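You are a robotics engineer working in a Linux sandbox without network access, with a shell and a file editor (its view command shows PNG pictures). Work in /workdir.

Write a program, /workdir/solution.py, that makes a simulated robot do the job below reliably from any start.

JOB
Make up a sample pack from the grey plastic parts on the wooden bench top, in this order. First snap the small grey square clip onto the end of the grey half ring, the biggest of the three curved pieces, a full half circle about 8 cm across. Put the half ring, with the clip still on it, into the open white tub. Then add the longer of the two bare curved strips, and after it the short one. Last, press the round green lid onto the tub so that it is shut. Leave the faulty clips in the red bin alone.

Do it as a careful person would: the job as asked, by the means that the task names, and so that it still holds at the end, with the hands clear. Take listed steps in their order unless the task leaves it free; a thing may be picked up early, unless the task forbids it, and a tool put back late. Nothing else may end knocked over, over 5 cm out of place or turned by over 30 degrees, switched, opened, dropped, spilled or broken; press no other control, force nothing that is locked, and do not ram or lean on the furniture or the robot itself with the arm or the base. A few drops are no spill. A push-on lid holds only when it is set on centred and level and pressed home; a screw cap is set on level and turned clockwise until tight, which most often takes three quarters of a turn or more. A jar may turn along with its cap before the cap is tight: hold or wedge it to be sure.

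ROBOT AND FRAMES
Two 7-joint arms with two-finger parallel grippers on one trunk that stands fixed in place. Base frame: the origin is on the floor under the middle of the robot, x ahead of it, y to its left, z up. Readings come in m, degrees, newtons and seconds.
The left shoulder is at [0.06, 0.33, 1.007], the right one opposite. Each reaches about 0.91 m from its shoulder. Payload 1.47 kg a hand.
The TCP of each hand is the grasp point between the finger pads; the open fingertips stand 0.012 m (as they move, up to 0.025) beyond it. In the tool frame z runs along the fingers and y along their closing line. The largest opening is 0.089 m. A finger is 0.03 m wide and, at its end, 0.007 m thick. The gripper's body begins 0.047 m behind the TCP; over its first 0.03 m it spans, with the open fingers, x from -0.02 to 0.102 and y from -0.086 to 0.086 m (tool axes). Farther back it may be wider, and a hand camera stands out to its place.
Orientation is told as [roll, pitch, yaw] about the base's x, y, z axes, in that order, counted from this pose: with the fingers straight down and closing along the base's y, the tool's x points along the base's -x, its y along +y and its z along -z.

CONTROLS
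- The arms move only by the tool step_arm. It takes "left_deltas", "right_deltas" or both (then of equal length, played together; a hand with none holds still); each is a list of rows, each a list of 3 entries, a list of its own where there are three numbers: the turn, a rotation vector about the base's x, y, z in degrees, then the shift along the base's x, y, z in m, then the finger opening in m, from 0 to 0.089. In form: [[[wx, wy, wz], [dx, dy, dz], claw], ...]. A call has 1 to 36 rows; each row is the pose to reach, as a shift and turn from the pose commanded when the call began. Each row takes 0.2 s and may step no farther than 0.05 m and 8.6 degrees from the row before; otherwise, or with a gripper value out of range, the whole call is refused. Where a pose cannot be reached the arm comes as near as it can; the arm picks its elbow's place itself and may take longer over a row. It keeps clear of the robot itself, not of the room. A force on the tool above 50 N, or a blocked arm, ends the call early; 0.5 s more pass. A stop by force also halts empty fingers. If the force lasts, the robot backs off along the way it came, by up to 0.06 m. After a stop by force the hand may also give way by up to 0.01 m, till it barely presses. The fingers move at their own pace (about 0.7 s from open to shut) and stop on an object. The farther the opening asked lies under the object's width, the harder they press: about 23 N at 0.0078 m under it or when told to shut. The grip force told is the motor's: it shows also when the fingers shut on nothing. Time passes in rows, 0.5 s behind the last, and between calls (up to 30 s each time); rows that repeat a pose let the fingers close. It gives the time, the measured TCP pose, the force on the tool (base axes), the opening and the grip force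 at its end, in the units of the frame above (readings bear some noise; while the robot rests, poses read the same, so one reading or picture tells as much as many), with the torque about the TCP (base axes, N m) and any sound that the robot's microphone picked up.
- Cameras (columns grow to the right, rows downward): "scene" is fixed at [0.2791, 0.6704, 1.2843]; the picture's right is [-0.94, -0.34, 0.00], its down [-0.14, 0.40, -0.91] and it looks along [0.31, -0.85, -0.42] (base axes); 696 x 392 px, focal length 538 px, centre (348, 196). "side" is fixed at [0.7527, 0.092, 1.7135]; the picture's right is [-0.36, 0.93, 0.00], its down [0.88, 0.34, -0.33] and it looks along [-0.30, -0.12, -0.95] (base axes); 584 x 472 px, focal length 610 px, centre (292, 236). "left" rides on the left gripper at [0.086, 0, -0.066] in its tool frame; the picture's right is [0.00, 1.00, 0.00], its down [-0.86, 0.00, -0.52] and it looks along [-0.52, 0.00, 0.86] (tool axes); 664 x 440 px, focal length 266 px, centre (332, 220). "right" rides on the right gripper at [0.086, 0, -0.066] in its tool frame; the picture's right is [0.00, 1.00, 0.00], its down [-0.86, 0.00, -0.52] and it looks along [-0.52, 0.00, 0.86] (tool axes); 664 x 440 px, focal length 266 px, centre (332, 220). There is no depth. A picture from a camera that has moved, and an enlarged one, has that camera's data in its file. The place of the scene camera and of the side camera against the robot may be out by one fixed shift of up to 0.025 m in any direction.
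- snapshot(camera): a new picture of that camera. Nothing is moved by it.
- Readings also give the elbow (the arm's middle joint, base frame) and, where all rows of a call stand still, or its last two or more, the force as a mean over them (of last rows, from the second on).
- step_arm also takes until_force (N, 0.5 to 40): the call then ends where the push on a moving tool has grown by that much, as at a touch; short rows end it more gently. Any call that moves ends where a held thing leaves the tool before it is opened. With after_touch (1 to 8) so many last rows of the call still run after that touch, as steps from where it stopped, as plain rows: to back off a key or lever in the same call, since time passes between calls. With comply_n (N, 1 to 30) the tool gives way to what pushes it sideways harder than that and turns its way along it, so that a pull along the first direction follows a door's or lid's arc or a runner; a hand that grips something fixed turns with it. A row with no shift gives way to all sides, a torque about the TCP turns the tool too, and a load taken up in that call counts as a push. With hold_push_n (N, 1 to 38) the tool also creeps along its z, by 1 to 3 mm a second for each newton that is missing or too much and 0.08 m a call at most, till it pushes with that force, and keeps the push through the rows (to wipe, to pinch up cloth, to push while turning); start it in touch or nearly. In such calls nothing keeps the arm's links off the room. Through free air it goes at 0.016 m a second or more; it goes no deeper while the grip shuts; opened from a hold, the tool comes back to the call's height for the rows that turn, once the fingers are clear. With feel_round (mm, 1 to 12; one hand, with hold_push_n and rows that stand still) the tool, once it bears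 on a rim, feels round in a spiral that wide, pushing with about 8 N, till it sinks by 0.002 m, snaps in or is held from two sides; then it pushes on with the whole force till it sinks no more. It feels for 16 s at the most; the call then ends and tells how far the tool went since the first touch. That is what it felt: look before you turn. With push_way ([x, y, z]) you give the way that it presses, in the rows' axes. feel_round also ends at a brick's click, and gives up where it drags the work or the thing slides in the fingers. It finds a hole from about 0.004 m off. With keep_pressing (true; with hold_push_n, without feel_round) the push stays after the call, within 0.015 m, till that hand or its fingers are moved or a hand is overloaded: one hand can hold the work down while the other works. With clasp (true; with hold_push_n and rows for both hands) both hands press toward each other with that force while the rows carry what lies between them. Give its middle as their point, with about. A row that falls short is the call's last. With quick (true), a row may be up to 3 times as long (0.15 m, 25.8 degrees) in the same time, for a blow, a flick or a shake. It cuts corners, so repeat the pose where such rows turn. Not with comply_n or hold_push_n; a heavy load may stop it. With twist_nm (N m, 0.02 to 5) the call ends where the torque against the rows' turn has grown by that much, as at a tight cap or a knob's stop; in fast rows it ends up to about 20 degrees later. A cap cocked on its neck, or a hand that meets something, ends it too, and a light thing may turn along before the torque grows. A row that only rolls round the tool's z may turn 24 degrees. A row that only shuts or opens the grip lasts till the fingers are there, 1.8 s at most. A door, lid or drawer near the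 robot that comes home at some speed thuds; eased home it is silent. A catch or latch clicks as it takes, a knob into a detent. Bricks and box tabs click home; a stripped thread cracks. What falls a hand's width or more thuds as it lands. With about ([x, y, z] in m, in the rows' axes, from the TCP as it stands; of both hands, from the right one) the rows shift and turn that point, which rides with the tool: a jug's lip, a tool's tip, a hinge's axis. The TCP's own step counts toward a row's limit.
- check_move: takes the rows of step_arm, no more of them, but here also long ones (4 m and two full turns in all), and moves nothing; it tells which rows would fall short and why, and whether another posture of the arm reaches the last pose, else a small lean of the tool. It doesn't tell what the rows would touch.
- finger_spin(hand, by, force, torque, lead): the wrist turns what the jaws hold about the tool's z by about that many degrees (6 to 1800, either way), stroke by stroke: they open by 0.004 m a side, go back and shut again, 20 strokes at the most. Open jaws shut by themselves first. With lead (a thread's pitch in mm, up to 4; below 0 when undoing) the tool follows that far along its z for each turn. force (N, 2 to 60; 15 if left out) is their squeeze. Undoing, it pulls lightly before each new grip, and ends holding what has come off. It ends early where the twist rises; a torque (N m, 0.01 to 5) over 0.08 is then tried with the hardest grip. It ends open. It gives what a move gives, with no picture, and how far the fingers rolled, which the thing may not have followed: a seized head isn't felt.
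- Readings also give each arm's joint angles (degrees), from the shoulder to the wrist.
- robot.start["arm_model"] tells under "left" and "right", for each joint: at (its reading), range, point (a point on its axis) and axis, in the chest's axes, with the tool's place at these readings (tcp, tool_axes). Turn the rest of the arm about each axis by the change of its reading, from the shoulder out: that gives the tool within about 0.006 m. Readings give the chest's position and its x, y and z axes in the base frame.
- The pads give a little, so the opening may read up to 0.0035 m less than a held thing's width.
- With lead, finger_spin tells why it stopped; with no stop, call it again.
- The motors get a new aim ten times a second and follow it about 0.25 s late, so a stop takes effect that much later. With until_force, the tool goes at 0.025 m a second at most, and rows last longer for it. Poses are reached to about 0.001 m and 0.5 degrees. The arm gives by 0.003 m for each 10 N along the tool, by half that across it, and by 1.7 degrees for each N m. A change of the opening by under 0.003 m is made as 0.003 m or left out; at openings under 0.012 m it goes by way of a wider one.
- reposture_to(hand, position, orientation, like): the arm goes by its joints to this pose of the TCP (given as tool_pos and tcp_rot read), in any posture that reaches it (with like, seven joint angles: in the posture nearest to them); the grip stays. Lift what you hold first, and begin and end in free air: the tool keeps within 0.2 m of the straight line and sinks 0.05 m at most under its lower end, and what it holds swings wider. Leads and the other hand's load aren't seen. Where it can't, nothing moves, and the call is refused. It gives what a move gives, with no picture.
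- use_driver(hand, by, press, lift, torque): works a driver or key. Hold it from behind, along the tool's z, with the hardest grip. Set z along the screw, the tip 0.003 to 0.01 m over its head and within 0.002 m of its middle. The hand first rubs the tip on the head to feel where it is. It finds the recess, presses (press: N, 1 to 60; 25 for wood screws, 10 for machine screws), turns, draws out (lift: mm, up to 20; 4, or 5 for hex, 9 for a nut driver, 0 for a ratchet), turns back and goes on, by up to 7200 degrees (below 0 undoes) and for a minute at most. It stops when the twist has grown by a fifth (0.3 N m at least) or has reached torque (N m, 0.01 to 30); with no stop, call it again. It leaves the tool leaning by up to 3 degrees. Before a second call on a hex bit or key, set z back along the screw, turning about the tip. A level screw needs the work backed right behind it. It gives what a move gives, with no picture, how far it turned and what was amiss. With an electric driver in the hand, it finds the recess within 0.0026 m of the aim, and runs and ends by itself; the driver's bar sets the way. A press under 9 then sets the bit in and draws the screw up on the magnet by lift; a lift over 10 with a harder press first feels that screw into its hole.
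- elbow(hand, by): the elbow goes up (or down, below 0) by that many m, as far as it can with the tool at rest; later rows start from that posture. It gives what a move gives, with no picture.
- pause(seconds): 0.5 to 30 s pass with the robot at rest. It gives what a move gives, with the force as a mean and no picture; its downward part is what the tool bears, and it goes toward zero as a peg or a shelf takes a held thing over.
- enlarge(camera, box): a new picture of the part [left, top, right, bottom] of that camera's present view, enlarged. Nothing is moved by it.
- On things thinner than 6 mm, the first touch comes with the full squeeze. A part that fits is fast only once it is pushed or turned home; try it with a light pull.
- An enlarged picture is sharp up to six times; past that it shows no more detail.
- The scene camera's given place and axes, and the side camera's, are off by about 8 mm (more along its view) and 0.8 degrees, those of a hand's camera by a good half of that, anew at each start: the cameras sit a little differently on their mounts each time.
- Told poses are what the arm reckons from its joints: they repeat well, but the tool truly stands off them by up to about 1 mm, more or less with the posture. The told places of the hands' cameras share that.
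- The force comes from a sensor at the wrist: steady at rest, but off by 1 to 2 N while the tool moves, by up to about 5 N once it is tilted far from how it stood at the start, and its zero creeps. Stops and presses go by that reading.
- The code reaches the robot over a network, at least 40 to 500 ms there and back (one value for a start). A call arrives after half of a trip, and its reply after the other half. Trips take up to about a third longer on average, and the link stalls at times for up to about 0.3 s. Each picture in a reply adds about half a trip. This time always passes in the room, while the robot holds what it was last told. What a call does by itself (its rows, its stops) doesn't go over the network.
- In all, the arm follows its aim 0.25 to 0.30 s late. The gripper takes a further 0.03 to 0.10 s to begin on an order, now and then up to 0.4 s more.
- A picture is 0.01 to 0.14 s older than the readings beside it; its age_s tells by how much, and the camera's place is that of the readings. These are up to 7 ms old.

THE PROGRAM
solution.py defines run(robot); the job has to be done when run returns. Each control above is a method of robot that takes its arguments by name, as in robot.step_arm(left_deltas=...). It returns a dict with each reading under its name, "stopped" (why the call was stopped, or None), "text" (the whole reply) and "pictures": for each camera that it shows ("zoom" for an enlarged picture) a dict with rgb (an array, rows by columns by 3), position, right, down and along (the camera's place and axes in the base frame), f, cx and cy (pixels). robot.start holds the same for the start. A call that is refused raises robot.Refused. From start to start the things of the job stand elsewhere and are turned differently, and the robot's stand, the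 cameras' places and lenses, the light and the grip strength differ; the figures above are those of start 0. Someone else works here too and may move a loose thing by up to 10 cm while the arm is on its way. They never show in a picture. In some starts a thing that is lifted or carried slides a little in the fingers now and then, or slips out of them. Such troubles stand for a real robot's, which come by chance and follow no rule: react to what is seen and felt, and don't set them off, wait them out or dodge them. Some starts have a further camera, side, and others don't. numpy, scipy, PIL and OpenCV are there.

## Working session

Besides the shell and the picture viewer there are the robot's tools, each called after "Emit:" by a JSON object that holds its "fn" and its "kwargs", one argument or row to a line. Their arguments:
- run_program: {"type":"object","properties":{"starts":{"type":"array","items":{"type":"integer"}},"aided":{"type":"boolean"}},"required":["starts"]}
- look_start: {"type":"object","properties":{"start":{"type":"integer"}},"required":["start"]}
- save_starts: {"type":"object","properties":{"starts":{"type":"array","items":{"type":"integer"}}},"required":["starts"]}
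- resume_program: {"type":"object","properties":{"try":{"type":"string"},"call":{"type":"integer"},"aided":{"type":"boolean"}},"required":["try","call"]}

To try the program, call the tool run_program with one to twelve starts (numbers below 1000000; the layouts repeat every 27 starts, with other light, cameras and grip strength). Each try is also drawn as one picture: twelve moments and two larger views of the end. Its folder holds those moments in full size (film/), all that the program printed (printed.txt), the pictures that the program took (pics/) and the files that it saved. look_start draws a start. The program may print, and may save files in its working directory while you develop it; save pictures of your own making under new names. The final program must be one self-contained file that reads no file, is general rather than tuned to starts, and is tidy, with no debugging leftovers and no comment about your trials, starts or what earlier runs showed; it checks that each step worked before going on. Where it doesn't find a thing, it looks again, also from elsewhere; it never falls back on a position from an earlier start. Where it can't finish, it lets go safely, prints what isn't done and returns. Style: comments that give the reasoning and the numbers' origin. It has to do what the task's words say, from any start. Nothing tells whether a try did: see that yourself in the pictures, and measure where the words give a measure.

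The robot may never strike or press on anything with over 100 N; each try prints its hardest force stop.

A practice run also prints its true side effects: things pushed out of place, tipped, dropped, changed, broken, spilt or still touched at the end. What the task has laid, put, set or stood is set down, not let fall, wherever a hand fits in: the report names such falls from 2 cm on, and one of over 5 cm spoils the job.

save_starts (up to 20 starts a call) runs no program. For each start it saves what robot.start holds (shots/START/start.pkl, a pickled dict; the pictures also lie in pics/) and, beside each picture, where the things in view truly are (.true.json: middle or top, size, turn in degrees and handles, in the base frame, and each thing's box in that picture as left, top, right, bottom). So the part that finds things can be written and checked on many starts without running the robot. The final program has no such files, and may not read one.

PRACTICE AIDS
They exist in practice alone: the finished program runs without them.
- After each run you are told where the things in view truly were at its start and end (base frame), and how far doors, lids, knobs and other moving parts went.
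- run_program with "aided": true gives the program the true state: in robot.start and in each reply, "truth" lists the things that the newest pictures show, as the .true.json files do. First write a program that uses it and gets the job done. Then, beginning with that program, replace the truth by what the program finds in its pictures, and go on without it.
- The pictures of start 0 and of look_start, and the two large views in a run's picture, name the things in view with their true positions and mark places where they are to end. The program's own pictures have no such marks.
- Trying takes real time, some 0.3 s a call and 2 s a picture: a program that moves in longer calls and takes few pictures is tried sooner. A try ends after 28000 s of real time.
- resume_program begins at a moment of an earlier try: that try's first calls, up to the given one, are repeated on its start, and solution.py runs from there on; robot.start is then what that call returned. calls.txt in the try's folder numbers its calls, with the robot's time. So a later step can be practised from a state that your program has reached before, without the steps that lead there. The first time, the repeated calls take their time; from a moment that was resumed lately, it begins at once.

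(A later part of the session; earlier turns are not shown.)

```bash
cd /workdir && ls && wc -l src/*.py && cat src/10_motion.py
```

```text
base.py
dev.py
e1.py
e2.py
e3.py
e4.py
e5.py
kin.py
lg.sh
mont.py
off.py
pics
runs
shots
show.py
solution.py
src
start0
t1.py
t2.py
t3.py
t4.py
t5.py
t6.py
tab.py
v
  272 src/10_motion.py
  177 src/20_bench.py
  187 src/30_parts.py
  111 src/40_find.py
  101 src/50_model.py
  570 src/60_job.py
   46 src/90_dev.py
 1464 total
import functools
import itertools

import cv2
import numpy as np
from scipy.optimize import least_squares
from scipy.spatial.transform import Rotation
from scipy.stats import siegelslopes

HANDS = ("left", "right")
SIDE = {"left": 1.0, "right": -1.0}
OTHER = {"left": "right", "right": "left"}
EX, EY, EZ = np.eye(3)
DOWN = np.diag([-1.0, 1.0, -1.0])  # tool axes at orientation [0, 0, 0]
WIDE = 0.089                       # largest opening
TIP = 0.0252                       # nearly shut fingertips beyond the TCP (data sheet: 0.025)


class Trouble(Exception):
    """A step did not work out; whoever catches this looks again or gives up."""


def unit(v):
    return np.asarray(v, float) / np.linalg.norm(v)


def turn(axis, degrees):
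    return Rotation.from_rotvec(unit(axis) * degrees, degrees=True).as_matrix()


def rotvec(R):
    return Rotation.from_matrix(R).as_rotvec(degrees=True)


def from_rotvec(w):
    return Rotation.from_rotvec(w, degrees=True).as_matrix()


def wrap(degrees):
    return (degrees + 180.0) % 360.0 - 180.0


def heading(v):
    return float(np.degrees(np.arctan2(v[1], v[0])))


def level(degrees):
    """The horizontal unit vector with this heading."""
    return np.array([np.cos(np.radians(degrees)), np.sin(np.radians(degrees)), 0.0])


def circle(radius, count):
    a = np.linspace(0.0, 2.0 * np.pi, count, endpoint=False)
    return radius * np.column_stack([np.cos(a), np.sin(a), 0.0 * a])


def downward(yaw, pitch=0.0):
    """Fingers down, the hand's camera looking along yaw; pitch swings the fingers that way."""
    return turn(EZ, yaw) @ turn(EY, -pitch) @ DOWN


class Pose:
    """A rigid placement: pose(points) maps points out of its frame, a * b chains two."""

    def __init__(self, p=(0.0, 0.0, 0.0), R=np.eye(3)):
        self.p, self.R = np.array(p, float), np.array(R, float)

    def __call__(self, points):
        return np.asarray(points, float) @ self.R.T + self.p

    def __mul__(self, other):
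        return Pose(self(other.p), self.R @ other.R)

    def inv(self):
        return Pose(-self.R.T @ self.p, self.R.T)

    def shifted(self, d):
        return Pose(self.p + d, self.R)

    def near(self, other, metres, degrees):
        return (np.linalg.norm(self.p - other.p) < metres
                and np.linalg.norm(rotvec(self.R @ other.R.T)) < degrees)

    def nudged(self, x):
        """Shifted by x[:3] (mm) and turned by x[3:] (degrees), both in its own axes."""
        return self * Pose(np.asarray(x[:3]) / 1000.0, from_rotvec(x[3:]))


def camera_pose(picture):
    axes = np.column_stack([picture["right"], picture["down"], picture["along"]])
    return Pose(picture["position"], Rotation.from_matrix(axes).as_matrix())


class Arm:
    """Reach and wrist roll of one arm, from the link lengths in the robot's arm model."""

    def __init__(self, start, hand):
        model = start["arm_model"][hand]
        joints = np.array(model["point"])
        self.side = SIDE[hand]
        self.shoulder = np.array(start["chest position"]) + joints[0]
        self.span = np.linalg.norm(joints[3] - joints[0]) + np.linalg.norm(joints[5] - joints[3])
        back = np.array(model["tool_axes"])[2]
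        to_wrist = joints[5] - np.array(model["tcp"])
        self.behind = -to_wrist @ back
        self.aside = np.linalg.norm(to_wrist + self.behind * back)

    def shoulder_in_tool(self, pose):
        return pose.inv()(self.shoulder) + self.behind * EZ

    def spare(self, pose):
        """Reach left over at this pose; the wrist joint can sit anywhere round the tool's axis."""
        s = self.shoulder_in_tool(pose)
        return self.span - np.hypot(np.hypot(s[0], s[1]) - self.aside, s[2])

    def roll(self, pose):
        """About what the last joint reads at this pose; it stops at +-175 degrees."""
        return wrap(180.0 + self.side * heading(self.shoulder_in_tool(pose)))

    def ease(self, pose):
        """Below 0 where the arm cannot take the pose; a degree of roll counts as a millimetre."""
        return min(self.spare(pose) - 0.004, (162.0 - abs(self.roll(pose))) / 1000.0)

    def posture(self, pose):
        """Joint angles that say "elbow up, arm toward its wrist, last joint within its range"."""
        wrist = pose.p - self.behind * pose.R[:, 2]
        return [-self.side * heading(wrist - self.shoulder), 25.0, 0.0, 90.0, 0.0, 60.0,
                float(np.clip(self.roll(pose), -160.0, 160.0))]


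class View:
    """A hand camera's picture and where it was taken (camera: x right, y down, z along the view)."""

    def __init__(self, picture, hand, tool, mount, opening):
        self.rgb = np.asarray(picture["rgb"])
        self.f = picture["f"]
        # OpenCV counts from a pixel's middle, the camera's data from its corner.
        self.centre = np.array([picture["cx"], picture["cy"]]) - 0.5
        self.hand, self.tool, self.opening = hand, tool, opening
        self.remount(mount)

    def remount(self, mount):
        self.mount = mount
        self.camera = self.tool * mount
        self.to_camera = self.camera.inv()

    def project(self, points):
        q = self.to_camera(points)
        return self.centre + self.f * q[..., :2] / np.maximum(q[..., 2:], 1e-3)

    def rays(self, pixels):
        xy = (np.asarray(pixels, float) - self.centre) / self.f
        return np.concatenate([xy, np.ones_like(xy[..., :1])], -1) @ self.camera.R.T

    def on_plane(self, pixels, z):
        d = self.rays(pixels)
        return self.camera.p + d * ((z - self.camera.p[2]) / d[..., 2:])

    def sample(self, image, points, outside=0.0):
        """The values of an image (of this view's size) at points in the room."""
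        return sample(image, self.project(points), outside)


def sample(image, pixels, outside=0.0):
    uv = np.asarray(pixels, np.float32)
    count = uv.size // 2
    rows = np.resize(uv, (count // 1024 + 1, 1024, 2))  # remap takes no side over 32767
    values = cv2.remap(image, rows, None, cv2.INTER_LINEAR, borderValue=(outside,) * 4)
    return values.reshape((-1,) + image.shape[2:])[:count].reshape(uv.shape[:-1] + image.shape[2:])


class Rig:
    """The robot with its latest readings, moved by absolute poses."""

    def __init__(self, robot):
        self.robot = robot
        self.now = dict(robot.start)
        self.arm = {h: Arm(robot.start, h) for h in HANDS}
        self.claw = {h: min(WIDE, self.opening(h)) for h in HANDS}
        self.lens = robot.start["pictures"]
        self.mount = {h: self.pose(h).inv() * camera_pose(self.lens[h]) for h in HANDS}
        self.still = True
        self.sounds = []

    def call(self, control, **arguments):
        reply = getattr(self.robot, control)(**arguments)
        self.now.update(reply)
        self.still = control in ("pause", "snapshot", "enlarge")
        self.sounds += [line for line in reply["text"].splitlines() if line.startswith("heard")]
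        debug_call(self, control, arguments, reply)  #DEV
        return reply

    def pose(self, hand):
        R = Rotation.from_euler("xyz", self.now[hand + "_tcp_rot"], degrees=True).as_matrix()
        return Pose(self.now[hand + "_tool_pos"], R @ DOWN)

    def opening(self, hand):
        return self.now[hand + "_opening"]

    def force(self, hand):
        return np.array(self.now[hand + "_wrist_force"])

    def rest(self):
        """Lets the arms settle: the reading at a move's end can be a millimetre short."""
        if not self.still:
            self.call("pause", seconds=0.5)

    def move(self, goals, step=0.04, hold=0, **options):
        """Moves hands along straight lines to {hand: pose}; true if nothing stopped them."""
        ways = {h: (rotvec(goal.R @ self.pose(h).R.T), goal.p - self.pose(h).p)
                for h, goal in goals.items()}
        rows = int(np.ceil(max(max(np.linalg.norm(d) / step, np.linalg.norm(w) / 8.0, 1.0)
                               for w, d in ways.values())))
        for first in range(0, rows, 36 - hold):  # a call takes 36 rows
            shares = [k / rows for k in range(1, min(36 - hold, rows - first) + 1)]
            shares += shares[-1:] * (hold if first + len(shares) == rows else 0)
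            deltas = {h + "_deltas": [[(w * s).tolist(), (d * s).tolist(), self.claw[h]]
                                      for s in shares] for h, (w, d) in ways.items()}
            if self.call("step_arm", **deltas, **options)["stopped"]:
                return False
        return True

    def travel(self, hand, goal):
        """Goes through free air, rolling the way round that keeps the last joint off its stops."""
        now, arm = self.pose(hand), self.arm[hand]
        spin = arm.side * (self.now[hand + "_joint angles"][6] - arm.roll(goal))
        if abs(spin) > 120.0:
            self.go(hand, Pose((now.p + goal.p) / 2.0, now.R @ turn(EZ, spin / 2.0)))
        self.go(hand, goal)
        if not self.pose(hand).near(goal, 0.02, 6.0):
            # The arm has wound itself into a corner; going by the joints gets it out.
            angles = Rotation.from_matrix(goal.R @ DOWN).as_euler("xyz", degrees=True)
            self.call("reposture_to", hand=hand, position=goal.p.tolist(),
                      orientation=angles.tolist(), like=arm.posture(goal))

    def settle(self, hand, goal):
        """Gets closer than the millimetre to which one move is good, by asking for the rest."""
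        for _ in range(4):
            if not self.go(hand, goal, hold=3, step=0.01) or self.pose(hand).near(goal, 0.0004, 0.6):
                break

    def go(self, hand, goal, **options):
        return self.move({hand: goal}, **options)

    def shift(self, hand, d, **options):
        return self.go(hand, self.pose(hand).shifted(d), **options)

    def grip(self, hand, opening):
        self.claw[hand] = float(np.clip(opening, 0.0, WIDE))
        self.call("step_arm", **{hand + "_deltas": [[[0, 0, 0], [0, 0, 0], self.claw[hand]]] * 2})

    def view(self, hand, picture=None):
        """The hand's camera where it is now; without a new picture it is only good to aim with."""
        return View(picture or self.lens[hand], hand, self.pose(hand), self.mount[hand], self.opening(hand))

    def look(self, hand):
        self.rest()
        view = self.view(hand, self.call("snapshot", camera=hand)["pictures"][hand])
        debug_view(view)  #DEV
        return view

    def zoom(self, hand, point, times=6.0):
        """An enlarged picture round a point in the room."""
        self.rest()
        whole = self.view(hand)
        size = np.array(whole.rgb.shape[1::-1])
        half = size / times / 2.0
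        middle = np.clip(whole.project(point), half, size - half)
        box = np.round(np.concatenate([middle - half, middle + half])).astype(int).tolist()
        view = self.view(hand, self.call("enlarge", camera=hand, box=box)["pictures"]["zoom"])
        debug_view(view)  #DEV
        return view
```

```bash
cd /workdir && cat src/20_bench.py src/30_parts.py
```

```text
# ---------------------------------------------------------------- the bench and the cameras

def hand_boxes(opening):
    """The gripper as boxes (low corner, high corner) in its tool frame, measured in pictures."""
    gap, out = opening / 2.0, TIP - 0.012 * (opening / WIDE) ** 3  # open fingers stand further back
    boxes = [((-0.026, -0.053, -0.155), (0.026, 0.053, -0.048)),   # body
             ((-0.057, -0.030, -0.123), (-0.026, 0.030, -0.082)),  # motor
             ((0.070, -0.016, -0.102), (0.110, 0.016, -0.064))]    # camera
    for x, y0, y1, z0, z1 in ((0.016, 0.0, 0.0065, 0.0, 0.041),    # pad
                              (0.009, 0.0, 0.013, 0.009, 0.044),   # its carrier
                              (0.014, 0.0, 0.020, 0.044, 0.050),   # links, widening upward
                              (0.014, 0.0, 0.028, 0.050, 0.057),
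                              (0.007, 0.0, 0.040, 0.057, 0.060),
                              (0.007, 0.0, 0.052, 0.060, 0.075)):
        y1 = min(gap + y1, 0.086)
        boxes += [((-x, gap + y0, out - z1), (x, y1, out - z0)),
                  ((-x, -y1, out - z1), (x, -gap - y0, out - z0))]
    return boxes


def corners(box):
    return np.array([[box[i][0], box[j][1], box[k][2]] for i in (0, 1) for j in (0, 1) for k in (0, 1)])


@functools.lru_cache
def hand_points(opening):
    """Points every 4 mm along the edges of the gripper's boxes."""
    return np.concatenate([np.linspace(a, b, int(np.abs(a - b).max() / 0.004) + 2)
                           for box in hand_boxes(opening)
                           for a, b in itertools.combinations(corners(box), 2) if np.sum(a != b) == 1])


def fill_hull(mask, pixels):
    hull = cv2.convexHull(np.clip(pixels, -5000, 5000).astype(np.float32))
    cv2.fillConvexPoly(mask, np.round(hull * 16).astype(np.int32), 1, shift=4)


def past_fingers(view, margin=0.004):
    """1 where the view is not covered by the hand's own fingers."""
    mask = np.zeros(view.rgb.shape[:2], np.uint8)
    for low, high in hand_boxes(view.opening)[3:]:
        fill_hull(mask, view.project(view.tool(corners((np.add(low, -margin), np.add(high, margin))))))
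    return 1.0 - mask.astype(np.float32)


def shades(view):
    """Brightness, red against blue, and green against both, as logarithms.

    A shadow or the exposure moves only the first, and a colour cast only adds a constant.
    """
    if not hasattr(view, "shades"):
        r, g, b = cv2.split(np.log(cv2.GaussianBlur(view.rgb.astype(np.float32), (0, 0), 0.6) + 6.0))
        view.shades = cv2.merge([(r + g + b) / 3.0, r - b, g - (r + b) / 2.0])
    return view.shades


class Grid:
    """A raster on a level plane: rows run along x, columns along y."""

    def __init__(self, low, high, cell):
        self.low, self.cell = np.array(low[:2], float), cell
        self.shape = tuple(np.round((np.array(high[:2]) - self.low) / cell).astype(int))

    def points(self, z):
        i, j = np.indices(self.shape)
        return np.dstack([self.low[0] + i * self.cell, self.low[1] + j * self.cell,
                          np.full(self.shape, z)])

    def point(self, index, z):
        return np.append(self.low + np.asarray(index) * self.cell, z)

    def pixels(self, points):
        """Column and row, as OpenCV wants them."""
        return ((np.asarray(points)[..., :2] - self.low) / self.cell)[..., ::-1]


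AHEAD = ((0.35, -0.60), (1.05, 0.60))  # what the two arms can reach in front of the robot


def wood_colour(views):
    """The commonest warm colour in these views: the bench top's, under this light and camera."""
    colours = np.concatenate([shades(v)[::3, ::3].reshape(-1, 3) for v in views])
    colours = colours[(colours[:, 0] > np.percentile(colours[:, 0], 40)), 1:]
    counts, warm, green = np.histogram2d(*colours.T, bins=(55, 30), range=((0.1, 1.2), (-0.3, 0.3)))
    counts = cv2.GaussianBlur(counts, (0, 0), 1.5) * np.clip(warm[:-1, None] / 0.4, 0.0, 1.0) ** 3
    i, j = np.unravel_index(counts.argmax(), counts.shape)
    return np.array([warm[i], green[j]]) + 0.01


def woodness(view, wood):
    """1 where the view shows bare wood, lit or shaded."""
    off = cv2.GaussianBlur(shades(view), (0, 0), 0.8)[..., 1:] - wood
    return ((np.abs(off[..., 0]) < 0.13) & (np.abs(off[..., 1]) < 0.08)) * past_fingers(view)


def grain(view, wood, points, blur):
    """The wood's grain as seen on a plane, evened out in brightness, and where it is seen."""
    bare = view.sample(woodness(view, wood), points) > 0.99
    light = view.sample(shades(view), points)[..., 0]
    weight = bare.astype(np.float32)

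    def smooth(sigma):
        return cv2.GaussianBlur(light * weight, (0, 0), sigma) / (
            cv2.GaussianBlur(weight, (0, 0), sigma) + 1e-4)

    # Clipping keeps the edges of the arms' moving shadows from outweighing the grain.
    return np.clip(smooth(blur) - smooth(4.0 * blur), -0.03, 0.03) * weight, bare


def rough_height(views, wood):
    """The height at which the two hands' pictures agree on where there is wood."""
    grid = Grid(*AHEAD, 0.005)
    layers = [(woodness(v, wood[v.hand]), past_fingers(v)) for v in views]
    heights, scores = np.arange(0.60, 1.0, 0.003), []
    for z in heights:
        points = grid.points(z)
        (a, seen_a), (b, seen_b) = [[v.sample(m, points) for m in pair] for v, pair in zip(views, layers)]
        both = (seen_a > 0.99) & (seen_b > 0.99)
        a, b = [m - cv2.GaussianBlur(m, (0, 0), 4.0) for m in (a, b)]
        scores.append(np.sum(a * b * both) / (np.sqrt(np.sum(a * a * both) * np.sum(b * b * both)) + 1e-6))
    return float(heights[np.argmax(scores)])


def grain_matches(views, wood, z, search):
    """Patches of grain found in two views each: (first view, second view, pixels, pixels)."""
    grid, half = Grid(*AHEAD, 0.001), 20
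    points = grid.points(z)
    flat = [grain(v, wood[v.hand], points, 1.0) for v in views]
    matches = []
    for a in range(len(views)):
        for b in range(a):
            share = cv2.blur((flat[a][1] & flat[b][1]).astype(np.float32), (2 * half + 1,) * 2)
            here, there, reach = [], [], half + search
            for i in range(reach, grid.shape[0] - reach, 30):
                for j in range(reach, grid.shape[1] - reach, 30):
                    if share[i, j] < 0.9:
                        continue
                    score = cv2.matchTemplate(flat[b][0][i - reach:i + reach + 1, j - reach:j + reach + 1],
                                              flat[a][0][i - half:i + half + 1, j - half:j + half + 1],
                                              cv2.TM_CCOEFF_NORMED)
                    m, n = np.unravel_index(score.argmax(), score.shape)
                    if score[m, n] < 0.55 or not (0 < m < 2 * search and 0 < n < 2 * search):
                        continue
                    here.append(points[i, j])
                    there.append(grid.point((i + m - search + crest(score[m - 1:m + 2, n]),
                                             j + n - search + crest(score[m, n - 1:n + 2])), z))
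            if here:
                matches.append((a, b, views[a].project(np.array(here)), views[b].project(np.array(there))))
    return matches


def crest(three):
    """Where a parabola through three values peaks, counted from the middle one."""
    return 0.5 * (three[0] - three[2]) / np.minimum(three[0] - 2.0 * three[1] + three[2], -1e-9)


def calibrate(views, wood, z):
    """Finds both cameras' true mounts: all views must show the same grain at the bench's height."""
    told, x = {v.hand: v.mount for v in views}, np.zeros(12)

    def misfit(x):
        for v in views:
            v.remount(told[v.hand].nudged(x[:6] if v.hand == "left" else x[6:]))
        # Two arms' poses agree less well than two poses of one arm, so such pairs count less.
        gaps = [(views[a].on_plane(p, z) - views[b].on_plane(q, z))[:, :2].ravel()
                * (2500.0 if views[a].hand == views[b].hand else 1500.0) for a, b, p, q in matches]
        return np.concatenate(gaps + [x / np.tile([5.0, 5.0, 5.0, 0.5, 0.5, 0.5], 2)])

    for search in (18, 4):
        matches = grain_matches(views, wood, z, search)
        x = least_squares(misfit, x, loss="soft_l1").x
        x = least_squares(misfit, x, loss="cauchy").x
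        misfit(x)
    r = misfit(x)[:-12]; log('calib', sum(len(m[2]) for m in matches), np.median(np.abs(r)) / 2.5, np.round(x, 1).tolist())  #DEV
    return {v.hand: v.mount for v in views}


# ---------------------------------------------------------------- the grey parts, seen closely

class Strip:
    """A curved strip with a straight tail, standing on edge; sizes measured in enlarged pictures.

    Its frame lies at the tail's root, half way up: x runs out along the tail, y toward the middle
    of the curve. A strip that lies on its other edge has its z pointing down.
    """
    TAIL, HIGH = 0.0125, 0.0074
    POST = 0.002  # as an obstacle, every thing is a set of round posts with this radius
    SECTION = np.array([(-0.70, 3.25), (-0.35, 3.70), (0.45, 3.70), (0.70, 3.30)]) / 1000.0  # (y, z)

    def __init__(self, name, radius, arc):
        self.name, self.radius, self.arc = name, radius, arc
        self.length = radius * np.radians(arc)
        self.centre = np.array([0.0, radius, 0.0])
        self.halfway = (self.length - self.TAIL) / 2.0
        self.middle = self.stations(self.halfway)[0][0]
        self.posts = self.stations(np.arange(-self.TAIL, self.length, 0.002))[0]

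    def stations(self, s):
        """Points at these lengths along the curve (below 0: on the tail), with tangents and normals."""
        s = np.atleast_1d(np.asarray(s, float))
        a = np.maximum(s, 0.0) / self.radius
        along = np.column_stack([np.cos(a), -np.sin(a), 0.0 * a])
        inward = np.column_stack([np.sin(a), np.cos(a), 0.0 * a])
        return self.centre - self.radius * inward - np.minimum(s, 0.0)[:, None] * EX, along, inward

    def frame(self, s):
        """A frame like the strip's own, moved along it to this station."""
        point, along, inward = [v[0] for v in self.stations(s)]
        return Pose(point, np.column_stack([along, inward, EZ]))

    def edges(self, eye, until=None):
        """Points on its outline as seen from eye, and the outline's direction at each."""
        s = np.arange(0.0005 - self.TAIL, self.length if until is None else until, 0.001)
        points, along, inward = self.stations(s)
        y, z = np.concatenate([self.SECTION, self.SECTION * (1, -1)]).T
        rim = points[:, None] + inward[:, None] * y[:, None] + EZ * z[:, None]
        across = np.einsum("skc,sc->sk", rim, np.cross(along, points - eye))
        sides = [rim[np.arange(len(s)), pick] for pick in (across.argmax(1), across.argmin(1))]
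        # The tip's far edge closes the outline; the inner face is hollowed by 0.3 mm.
        far = 0.0004 if (eye[1] < 0.0) == (eye[0] > self.TAIL) else -0.0007
        tip = [(self.TAIL, far, z) for z in np.linspace(-0.0022, 0.0022, 8)]
        if eye[0] > self.TAIL:
            tip_end = [(self.TAIL, y, -np.sign(eye[2]) * self.HIGH / 2.0) for y in (-2e-4, 0.0, 2e-4, 4e-4)]
        else:
            tip_end = np.zeros((0, 3))
        return (np.concatenate(sides + [tip, tip_end]),
                np.concatenate([along, along, np.tile(EZ, (8, 1)), np.tile(EY, (len(tip_end), 1))]))


RING = Strip("half ring", 0.0335, 180.0)
LONG = Strip("long strip", 0.0339, 97.0)
SHORT = Strip("short strip", 0.022, 66.0)


class Clip:
    """The square clip. Its frame lies in the middle of its mouth: x points out, z to the slots."""
    name, LONG, HIGH, POST = "clip", 0.0141, 0.0044, 0.010
    middle = -EX * LONG / 2.0
    posts = middle[None]
    # Edges of its left half that show from above and in front, in mm, measured in enlarged pictures.
    LINES = [((0.0, 6.09, -2.19), (0.0, 7.1, -2.19), 3),          # foot of the side rail
             ((0.0, 7.26, -1.93), (0.0, 7.26, 1.01), 3),
             ((-0.38, 4.82, -1.73), (-0.38, 5.73, -1.73), 2),      # wall beside the mouth
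             ((-0.68, 3.94, -1.42), (-0.68, 3.94, 0.81), 3),
             ((-0.76, 0.51, 1.09), (-0.76, 3.45, 1.09), 4),        # lip of the slotted plate
             ((-1.45, 4.92, 1.73), (-1.45, 5.48, 1.73), 2),         # outer slot
             ((-2.23, 4.62, 1.73), (-11.67, 4.62, 1.73), 8),
             ((-2.64, 1.29, 1.73), (-11.37, 1.29, 1.73), 6),         # inner slot
             ((-2.64, 2.15, 1.73), (-11.37, 2.15, 1.73), 6),
             ((-2.07, 1.57, 1.73), (-2.07, 1.88, 1.73), 2),
             ((-11.98, 1.57, 1.73), (-11.98, 1.88, 1.73), 2),
             ((-13.33, 0.51, 1.73), (-13.33, 3.45, 1.73), 4),        # closed end
             ((-14.11, 6.14, 2.19), (-14.11, 6.6, 2.19), 2)]
    # From anywhere else only the top's edges count, and those are the same from both ends.
    TOP = LINES[6:11] + [((-1.0, 7.26, 2.19), (-13.1, 7.26, 2.19), 6),
                         ((-0.76, 0.51, 1.73), (-0.76, 3.45, 1.73), 4), LINES[11]]

    def edges(self, eye, until=None):
        lines = self.LINES if eye[0] > 0.4 * eye[2] and abs(eye[1]) < 0.25 * eye[0] else self.TOP
        points = np.concatenate([np.linspace(a, b, n) for a, b, n in lines]) / 1000.0
        along = np.concatenate([np.tile(unit(np.subtract(b, a)), (n, 1)) for a, b, n in lines])
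        return np.concatenate([points, points * (1, -1, 1)]), np.concatenate([along, along])


class Round:
    """A thing like a blunt cone; its frame lies in the middle of its foot."""

    def __init__(self, name, foot, top, high):
        self.name, self.foot, self.top, self.HIGH, self.POST = name, foot, top, high, top
        self.middle, self.posts = np.zeros(3), np.zeros((1, 3))

    def outline(self, eyes, count):
        """The top's edge where the side faces away from the eye, else the foot's; and the ways out."""
        out = circle(1.0, count)
        facing = eyes @ out.T - self.foot > eyes[..., 2:] * (self.top - self.foot) / self.HIGH
        return np.where(facing[..., None], out * self.foot, out * self.top + EZ * self.HIGH), out

    def edges(self, eye, until=None):
        points, out = self.outline(eye, 72)
        return points, np.cross(EZ, out)


CLIP = Clip()
TUB = Round("tub", 0.043, 0.050, 0.075)
LID = Round("lid", 0.055, 0.055, 0.009)


def slopes(view, blur):
    """How brightness and warmth change across and down the picture; a step of 1 gives about 1."""
    s = cv2.GaussianBlur(shades(view)[..., :2], (0, 0), blur) * np.float32([1.0, 1.5])
    gain = 1.25 * np.hypot(blur, 1.0)
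    return np.dstack([cv2.Sobel(s, -1, 1, 0, ksize=1), cv2.Sobel(s, -1, 0, 1, ksize=1)]) * np.float32(gain)


def contrast(slope, pixels, normals):
    g = sample(slope, pixels)
    return np.linalg.norm(g[..., :2] * normals[..., :1] + g[..., 2:] * normals[..., 1:], axis=-1)


def project_edges(view, points, along):
    """Edge points in the picture, and the unit normal to the edge at each."""
    pixels = view.project(points)
    d = view.project(points + 1e-4 * along) - pixels
    return pixels, np.stack([-d[..., 1], d[..., 0]], -1) / (np.linalg.norm(d, axis=-1, keepdims=True) + 1e-9)


def seen_edges(view, part, pose, until):
    return part.edges(pose.inv()(view.camera.p), until)


def best_of(views, part, pose, spans, steps, pivot=Pose(), until=None):
    """Tries a lattice of shifts (mm) and turns (degrees) about a pivot in the part's frame.

    Gives the pose whose edges lie best on edges in the pictures; the nearer one wins a tie.
    """
    axes = [np.linspace(-span, span, 2 * round(span / step) + 1) for span, step in zip(spans, steps)]
    nudges = np.stack(np.meshgrid(*axes), -1).reshape(-1, 6)
    base = pose * pivot
    p, R = base(nudges[:, :3] / 1000.0), base.R @ from_rotvec(nudges[:, 3:])
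    score = -0.02 * np.sum((nudges / np.maximum(spans, 1.0)) ** 2, 1)
    for view in views:
        points, along = seen_edges(view, part, pose, until)
        points, along, slope = pivot.inv()(points), along @ pivot.R, slopes(view, 2.0)
        for k in range(0, len(p), 5000):
            turned = R[k:k + 5000].transpose(0, 2, 1)
            edges = project_edges(view, points @ turned + p[k:k + 5000, None], along @ turned)
            score[k:k + 5000] += np.tanh(contrast(slope, *edges) / 0.25).mean(1)
    return Pose(p[score.argmax()], R[score.argmax()]) * pivot.inv()


def fit(views, part, pose, leeway, until=None, reaches=(7.0, 4.0, 2.5)):
    """Draws a pose onto the nearest edges; leeway (mm, degrees) says how freely each axis may move.

    Gives the pose and the share of its edge points that lie on an edge in the pictures.
    """
    maps = [slopes(v, 0.7) for v in views]
    x = np.zeros(6)
    for reach in reaches:
        steps, found = np.arange(-reach, reach + 0.1, 0.5), []
        for view, slope in zip(views, maps):
            now = pose.nudged(x)
            points, along = seen_edges(view, part, now, until)
            pixels, normals = project_edges(view, now(points), along @ now.R.T)
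            profile = contrast(slope, pixels[:, None] + steps[:, None] * normals[:, None], normals[:, None])
            peak = (profile[:, 1:-1] >= profile[:, :-2]) & (profile[:, 1:-1] > profile[:, 2:])
            k = 1 + (peak * np.sqrt(profile[:, 1:-1]) / (1.0 + (steps[1:-1] / reach) ** 2)).argmax(1)
            three = np.take_along_axis(profile, k[:, None] + [-1, 0, 1], 1).T
            offset = steps[k] + 0.5 * np.clip(crest(three), -1.0, 1.0)
            found.append((view, points, pixels + offset[:, None] * normals, normals,
                          np.clip(three[1] / 0.15 - 0.3, 0.0, 1.0) * peak.any(1)))

        def gaps(x):
            now = pose.nudged(x)
            return np.concatenate([np.sum((v.project(now(q)) - at) * n, 1) for v, q, at, n, _ in found])

        def misfit(x):
            # Stray edges lose their pull beyond a few pixels; the leeway never does.
            return np.append(weights * np.arctan(gaps(x) * 2.5 / reach) * reach / 2.5, x / leeway)

        weights = np.concatenate([f[-1] for f in found])
        x = least_squares(misfit, x).x
    return pose.nudged(x), float(np.mean((weights > 0.3) & (np.abs(gaps(x)) < 1.5)))
```

```bash
cd /workdir && cat src/40_find.py src/50_model.py
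```

```text
# ---------------------------------------------------------------- finding things in wide views

def grown(mask, cells):
    return cv2.distanceTransform(np.uint8(~mask), cv2.DIST_L2, 5) <= cells


def shrunk(mask, cells):
    return ~grown(~mask, cells)


def grey_map(views, wood, grid, z):
    """How grey small things on bare wood look at height z, over all views that see past big things.

    Things amid something big, like the clips in the red bin, do not show in it.
    """
    points, mm = grid.points(z), 0.001 / grid.cell
    total, count = np.zeros(grid.shape, np.float32), np.zeros(grid.shape, np.float32)
    for view in views:
        bare = view.sample(woodness(view, wood[view.hand]), points) > 0.5
        big = grown(~grown(shrunk(bare, 3.0 * mm), 15.0 * mm), 16.0 * mm)
        warm = view.sample(shades(view), points)[..., 1]
        around = cv2.blur(warm * bare, (41, 41)) / (cv2.blur(np.float32(bare), (41, 41)) + 1e-3)
        # A near view shows a 1.4 mm edge much better than a far one.
        weight = ~big * np.float32(np.linalg.norm(points - view.camera.p, axis=-1) ** -4)
        total += weight * np.clip((around - warm) / 0.3, 0.0, 1.0)
        count += weight
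    return total / (count + 20.0)


def stencil(part):
    """Points that must look grey and points that must not, about the part's own middle."""
    if part is CLIP:
        return np.concatenate([circle(0.005, 8), np.zeros((1, 3))]), circle(0.014, 12)
    points, along, inward = part.stations(np.linspace(0.001 - part.TAIL, part.length - 0.001, 24))
    ends = part.stations([-part.TAIL - 0.006, part.length + 0.006])[0]
    off = np.concatenate([points[::3] + 0.007 * inward[::3], points[::3] - 0.007 * inward[::3], ends, ends])
    return points - part.middle, off - part.middle


def find_part(part, grey, grid, z):
    """The best place for a part in a grey map, and how well it fits there (about 1 at best)."""
    on, off = stencil(part)
    grey = np.minimum(cv2.GaussianBlur(grey, (0, 0), 0.8) / (0.8 if part is CLIP else 0.45), 1.0)
    spots = np.argwhere(grey > 0.5)
    spots = spots[::len(spots) // 3000 + 1]
    if not len(spots):
        return None, 0.0
    turns = [np.eye(3)] if part is CLIP else [turn(EZ, yaw) @ turn(EX, roll)
                                              for yaw in range(0, 360, 3) for roll in (0, 180)]
    scores = []
    for R in turns:
        a, b = [sample(grey, (spots[:, None] + (q @ R.T)[:, :2] / grid.cell)[..., ::-1]) for q in (on, off)]
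        scores.append(a.mean(1) - b.mean(1))
    k, i = np.unravel_index(np.argmax(scores), np.shape(scores))
    return Pose(grid.point(spots[i], z + part.HIGH / 2.0), turns[k]) * Pose(-part.middle), float(scores[k][i])


def coloured(thing, view, wood):
    """1 where a view has the colour of the tub or of the lid, reckoned from the wood's."""
    warm, green = np.moveaxis(shades(view)[..., 1:] - wood, -1, 0)
    if thing is TUB:
        return np.float32((np.abs(warm + 0.40) < 0.22) & (np.abs(green) < 0.12))
    return np.float32((green > 0.12) & (warm < -0.4) & (warm > -0.9 - green))


def find_round(thing, views, wood, spots):
    """The tub or the lid: in every view, its colour fills its outline and ends there."""
    masks = [np.dstack([coloured(thing, v, wood[v.hand]), np.ones(v.rgb.shape[:2], np.float32)])
             * past_fingers(v)[..., None] for v in views]
    middle = sum(v.sample(m, spots + EZ * thing.HIGH * 0.8) for v, m in zip(views, masks))
    spots = spots[middle[:, 0] > 0.7 * middle[:, 1] + 0.1]
    if not len(spots):
        return None, 0.0
    inside, outside = np.zeros((2, len(spots), 2))
    for view, mask in zip(views, masks):
        points, out = thing.outline(view.camera.p - spots, 24)
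        weight = np.linalg.norm(spots - view.camera.p, axis=1)[:, None] ** -2
        inside += weight * view.sample(mask, spots[:, None] + points - 0.005 * out).mean(1)
        outside += weight * view.sample(mask, spots[:, None] + points + 0.008 * out).mean(1)
    # The added 1 is the weight of a tenth of an outline seen from 0.3 m: a glimpse proves nothing.
    scores = inside[:, 0] / (inside[:, 1] + 1.0) - outside[:, 0] / (outside[:, 1] + 1e-6)
    return Pose(spots[scores.argmax()]), float(scores.max())


def sharpen(part, view, pose, wood):
    """Turns a rough pose of the ring or the clip into an exact one, with the right end foremost."""
    if part is RING:
        # Lying on its other edge it covers nearly the same curve, but with the tail at the far end.
        middle = RING.frame(RING.halfway)
        twins = [pose, pose * middle * Pose(R=turn(EY, 180.0)) * middle.inv()]
        twins = [best_of([view], RING, twin, (4, 4, 0, 0, 0, 9), (0.5, 0.5, 1, 1, 1, 1), middle) for twin in twins]
        fits = [fit([view], RING, twin, [3, 3, 0.5, 2, 2, 3]) for twin in twins]
        log('ring twins', [round(f[1], 2) for f in fits])  #DEV
        pose, share = max(fits, key=lambda found: found[1])
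    else:
        middle = Pose(CLIP.middle)
        pose = best_of([view], CLIP, pose, (3, 3, 0, 0, 0, 90), (0.33, 0.33, 1, 1, 1, 3), middle)
        if pose.inv()(view.camera.p)[0] < 0.0:
            pose = pose * middle * Pose(R=turn(EZ, 180.0)) * middle.inv()
        pose, share = fit([view], CLIP, pose, [2, 2, 0.5, 0.5, 0.5, 3])
        # Wood shows through the mouth, where the closed end shows grey.
        warm = view.sample(shades(view), pose([(-0.0008, y, -0.0006) for y in np.linspace(-0.003, 0.003, 7)]
                                              + [(x, 0.0, 0.0017) for x in np.linspace(-0.011, -0.003, 7)]))[:, 1]
        log('clip', share, warm[:7].mean() - warm[7:].mean(), wood[0] - warm[7:].mean(), pose.inv()(view.camera.p))  #DEV
        if warm[:7].mean() - warm[7:].mean() < 0.5 * (wood[0] - warm[7:].mean()):
            pose = pose * middle * Pose(R=turn(EZ, 180.0)) * middle.inv()
    if share < 0.5:
        raise Trouble(f"what lies there does not look like the {part.name}")
    return pose


# ---------------------------------------------------------------- what stands where

SAFE = 0.095  # a hand this far over the bench clears the tub, the bins and the stamp (0.078 m)


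class Bench:
    """The bench top as a set of views showed it: its outline, its obstacles, the job's things."""

    def __init__(self, z, wood, views, things):
        self.z, self.wood, self.grid = z, wood, Grid(*AHEAD, 0.003)
        # A ray that ends on bare wood is free all along, so each view cuts the obstacles down.
        high = np.full(self.grid.shape, SAFE - 0.01, np.float32)
        for view in views:
            bare = cv2.erode(woodness(view, wood[view.hand]), None)
            for h in np.arange(0.0, SAFE - 0.01, 0.01):
                high[(view.sample(bare, self.grid.points(z + h)) > 0.5) & (high > h)] = h
        self.inland = self.behind_edge(views)
        self.fixed = cv2.morphologyEx(high * (self.inland > 0.01), cv2.MORPH_OPEN, np.ones((3, 3), np.uint8))
        self.place = self.find(things, views, AHEAD)
        # The job's things will move, so they are kept apart from the rest.
        for thing, pose in self.place.items():
            self.fixed[self.covered(thing, pose, self.grid, 0.012)] = 0.0

    def behind_edge(self, views):
        """How far each cell lies behind the front edge, where most views begin to show wood.

        A robust line is fitted, because the wooden shelf below shows past a part of the edge.
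        """
        points = self.grid.points(self.z)
        bare = shrunk(sum(v.sample(woodness(v, self.wood[v.hand]), points) for v in views)
                      > 0.7 * sum(v.sample(past_fingers(v), points) for v in views) + 0.3, 1)
        columns = np.flatnonzero(bare.any(0))
        if len(columns) < 50:
            raise Trouble("no wooden bench top is to be seen")
        slope, front = siegelslopes(bare.argmax(0)[columns], columns)
        i, j = np.indices(self.grid.shape)
        return np.float32((i - front - slope * j) * self.grid.cell)

    @staticmethod
    def covered(thing, pose, grid, margin=0.0):
        mask = np.zeros(grid.shape, np.uint8)
        for pixel in grid.pixels(pose(thing.posts)):
            cv2.circle(mask, np.int32(pixel.round()), round((thing.POST + margin) / grid.cell), 1, -1)
        return mask > 0

    def find(self, things, views, area):
        """Poses of those things that the views show in an area; big strips go before small ones."""
        found, grid = {}, Grid(*area, 0.001)
        if any(not isinstance(thing, Round) for thing in things):
            grey = grey_map(views, self.wood, grid, self.z + 0.005)
            grey *= self.at(self.inland, grid.points(self.z)) > 0.0
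        for thing in things:
            if isinstance(thing, Round):
                spots = Grid(*area, 0.003).points(self.z)
                pose, score = find_round(thing, views, self.wood, spots[self.at(self.inland, spots) > 0.01])
                # A far tub has the pale wall behind half of its outline and scores only 0.5.
                if score > (0.33 if thing is TUB else 0.6):
                    found[thing] = fit(views, thing, pose, [5, 5, 0.1, 0.01, 0.01, 0.01])[0]
            else:
                pose, score = find_part(thing, grey, grid, self.z)
                if score > 0.68:  # the right part scores over 0.85, a smaller one up to 0.6
                    found[thing] = pose
                    grey[self.covered(thing, pose, grid, 0.003)] = 0.0
            log('find', thing.name, score, ps(found[thing]) if thing in found else None)  #DEV
        return found

    def at(self, image, points):
        return sample(image, self.grid.pixels(points))

    def middle(self, thing):
        if thing not in self.place:
            raise Trouble(f"the {thing.name} is not to be seen")
        return self.place[thing](thing.middle)

    def heights(self, *without):
        high = self.fixed.copy()
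        for thing, pose in self.place.items():
            if thing not in without:
                high = np.maximum(high, self.covered(thing, pose, self.grid) * np.float32(thing.HIGH))
        return high

    def room(self, *without):
        """A function that tells how far, sideways, points are from whatever reaches their height."""
        high, step = self.heights(*without), 0.005
        free = np.array([cv2.distanceTransform(np.uint8(high <= max(h - 0.003, 0.0)), cv2.DIST_L2, 5)
                         for h in np.arange(0.0, SAFE + step, step)])
        free = np.minimum(free * self.grid.cell, 0.2)

        def distance(points):
            cells = np.concatenate([(points[..., 2:] - self.z) // step,
                                    self.grid.pixels(points)[..., ::-1].round()], -1)
            return free[tuple(np.moveaxis(np.clip(cells, 0, np.array(free.shape) - 1).astype(int), -1, 0))]

        return distance

    def spots(self, radius, *without):
        """Places on the bench with this much bare wood round them, 0.02 m apart."""
        spots = self.grid.points(self.z)[::7, ::7].reshape(-1, 3)
        return spots[np.minimum(self.room(*without)(spots), self.at(self.inland, spots)) > radius]
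```

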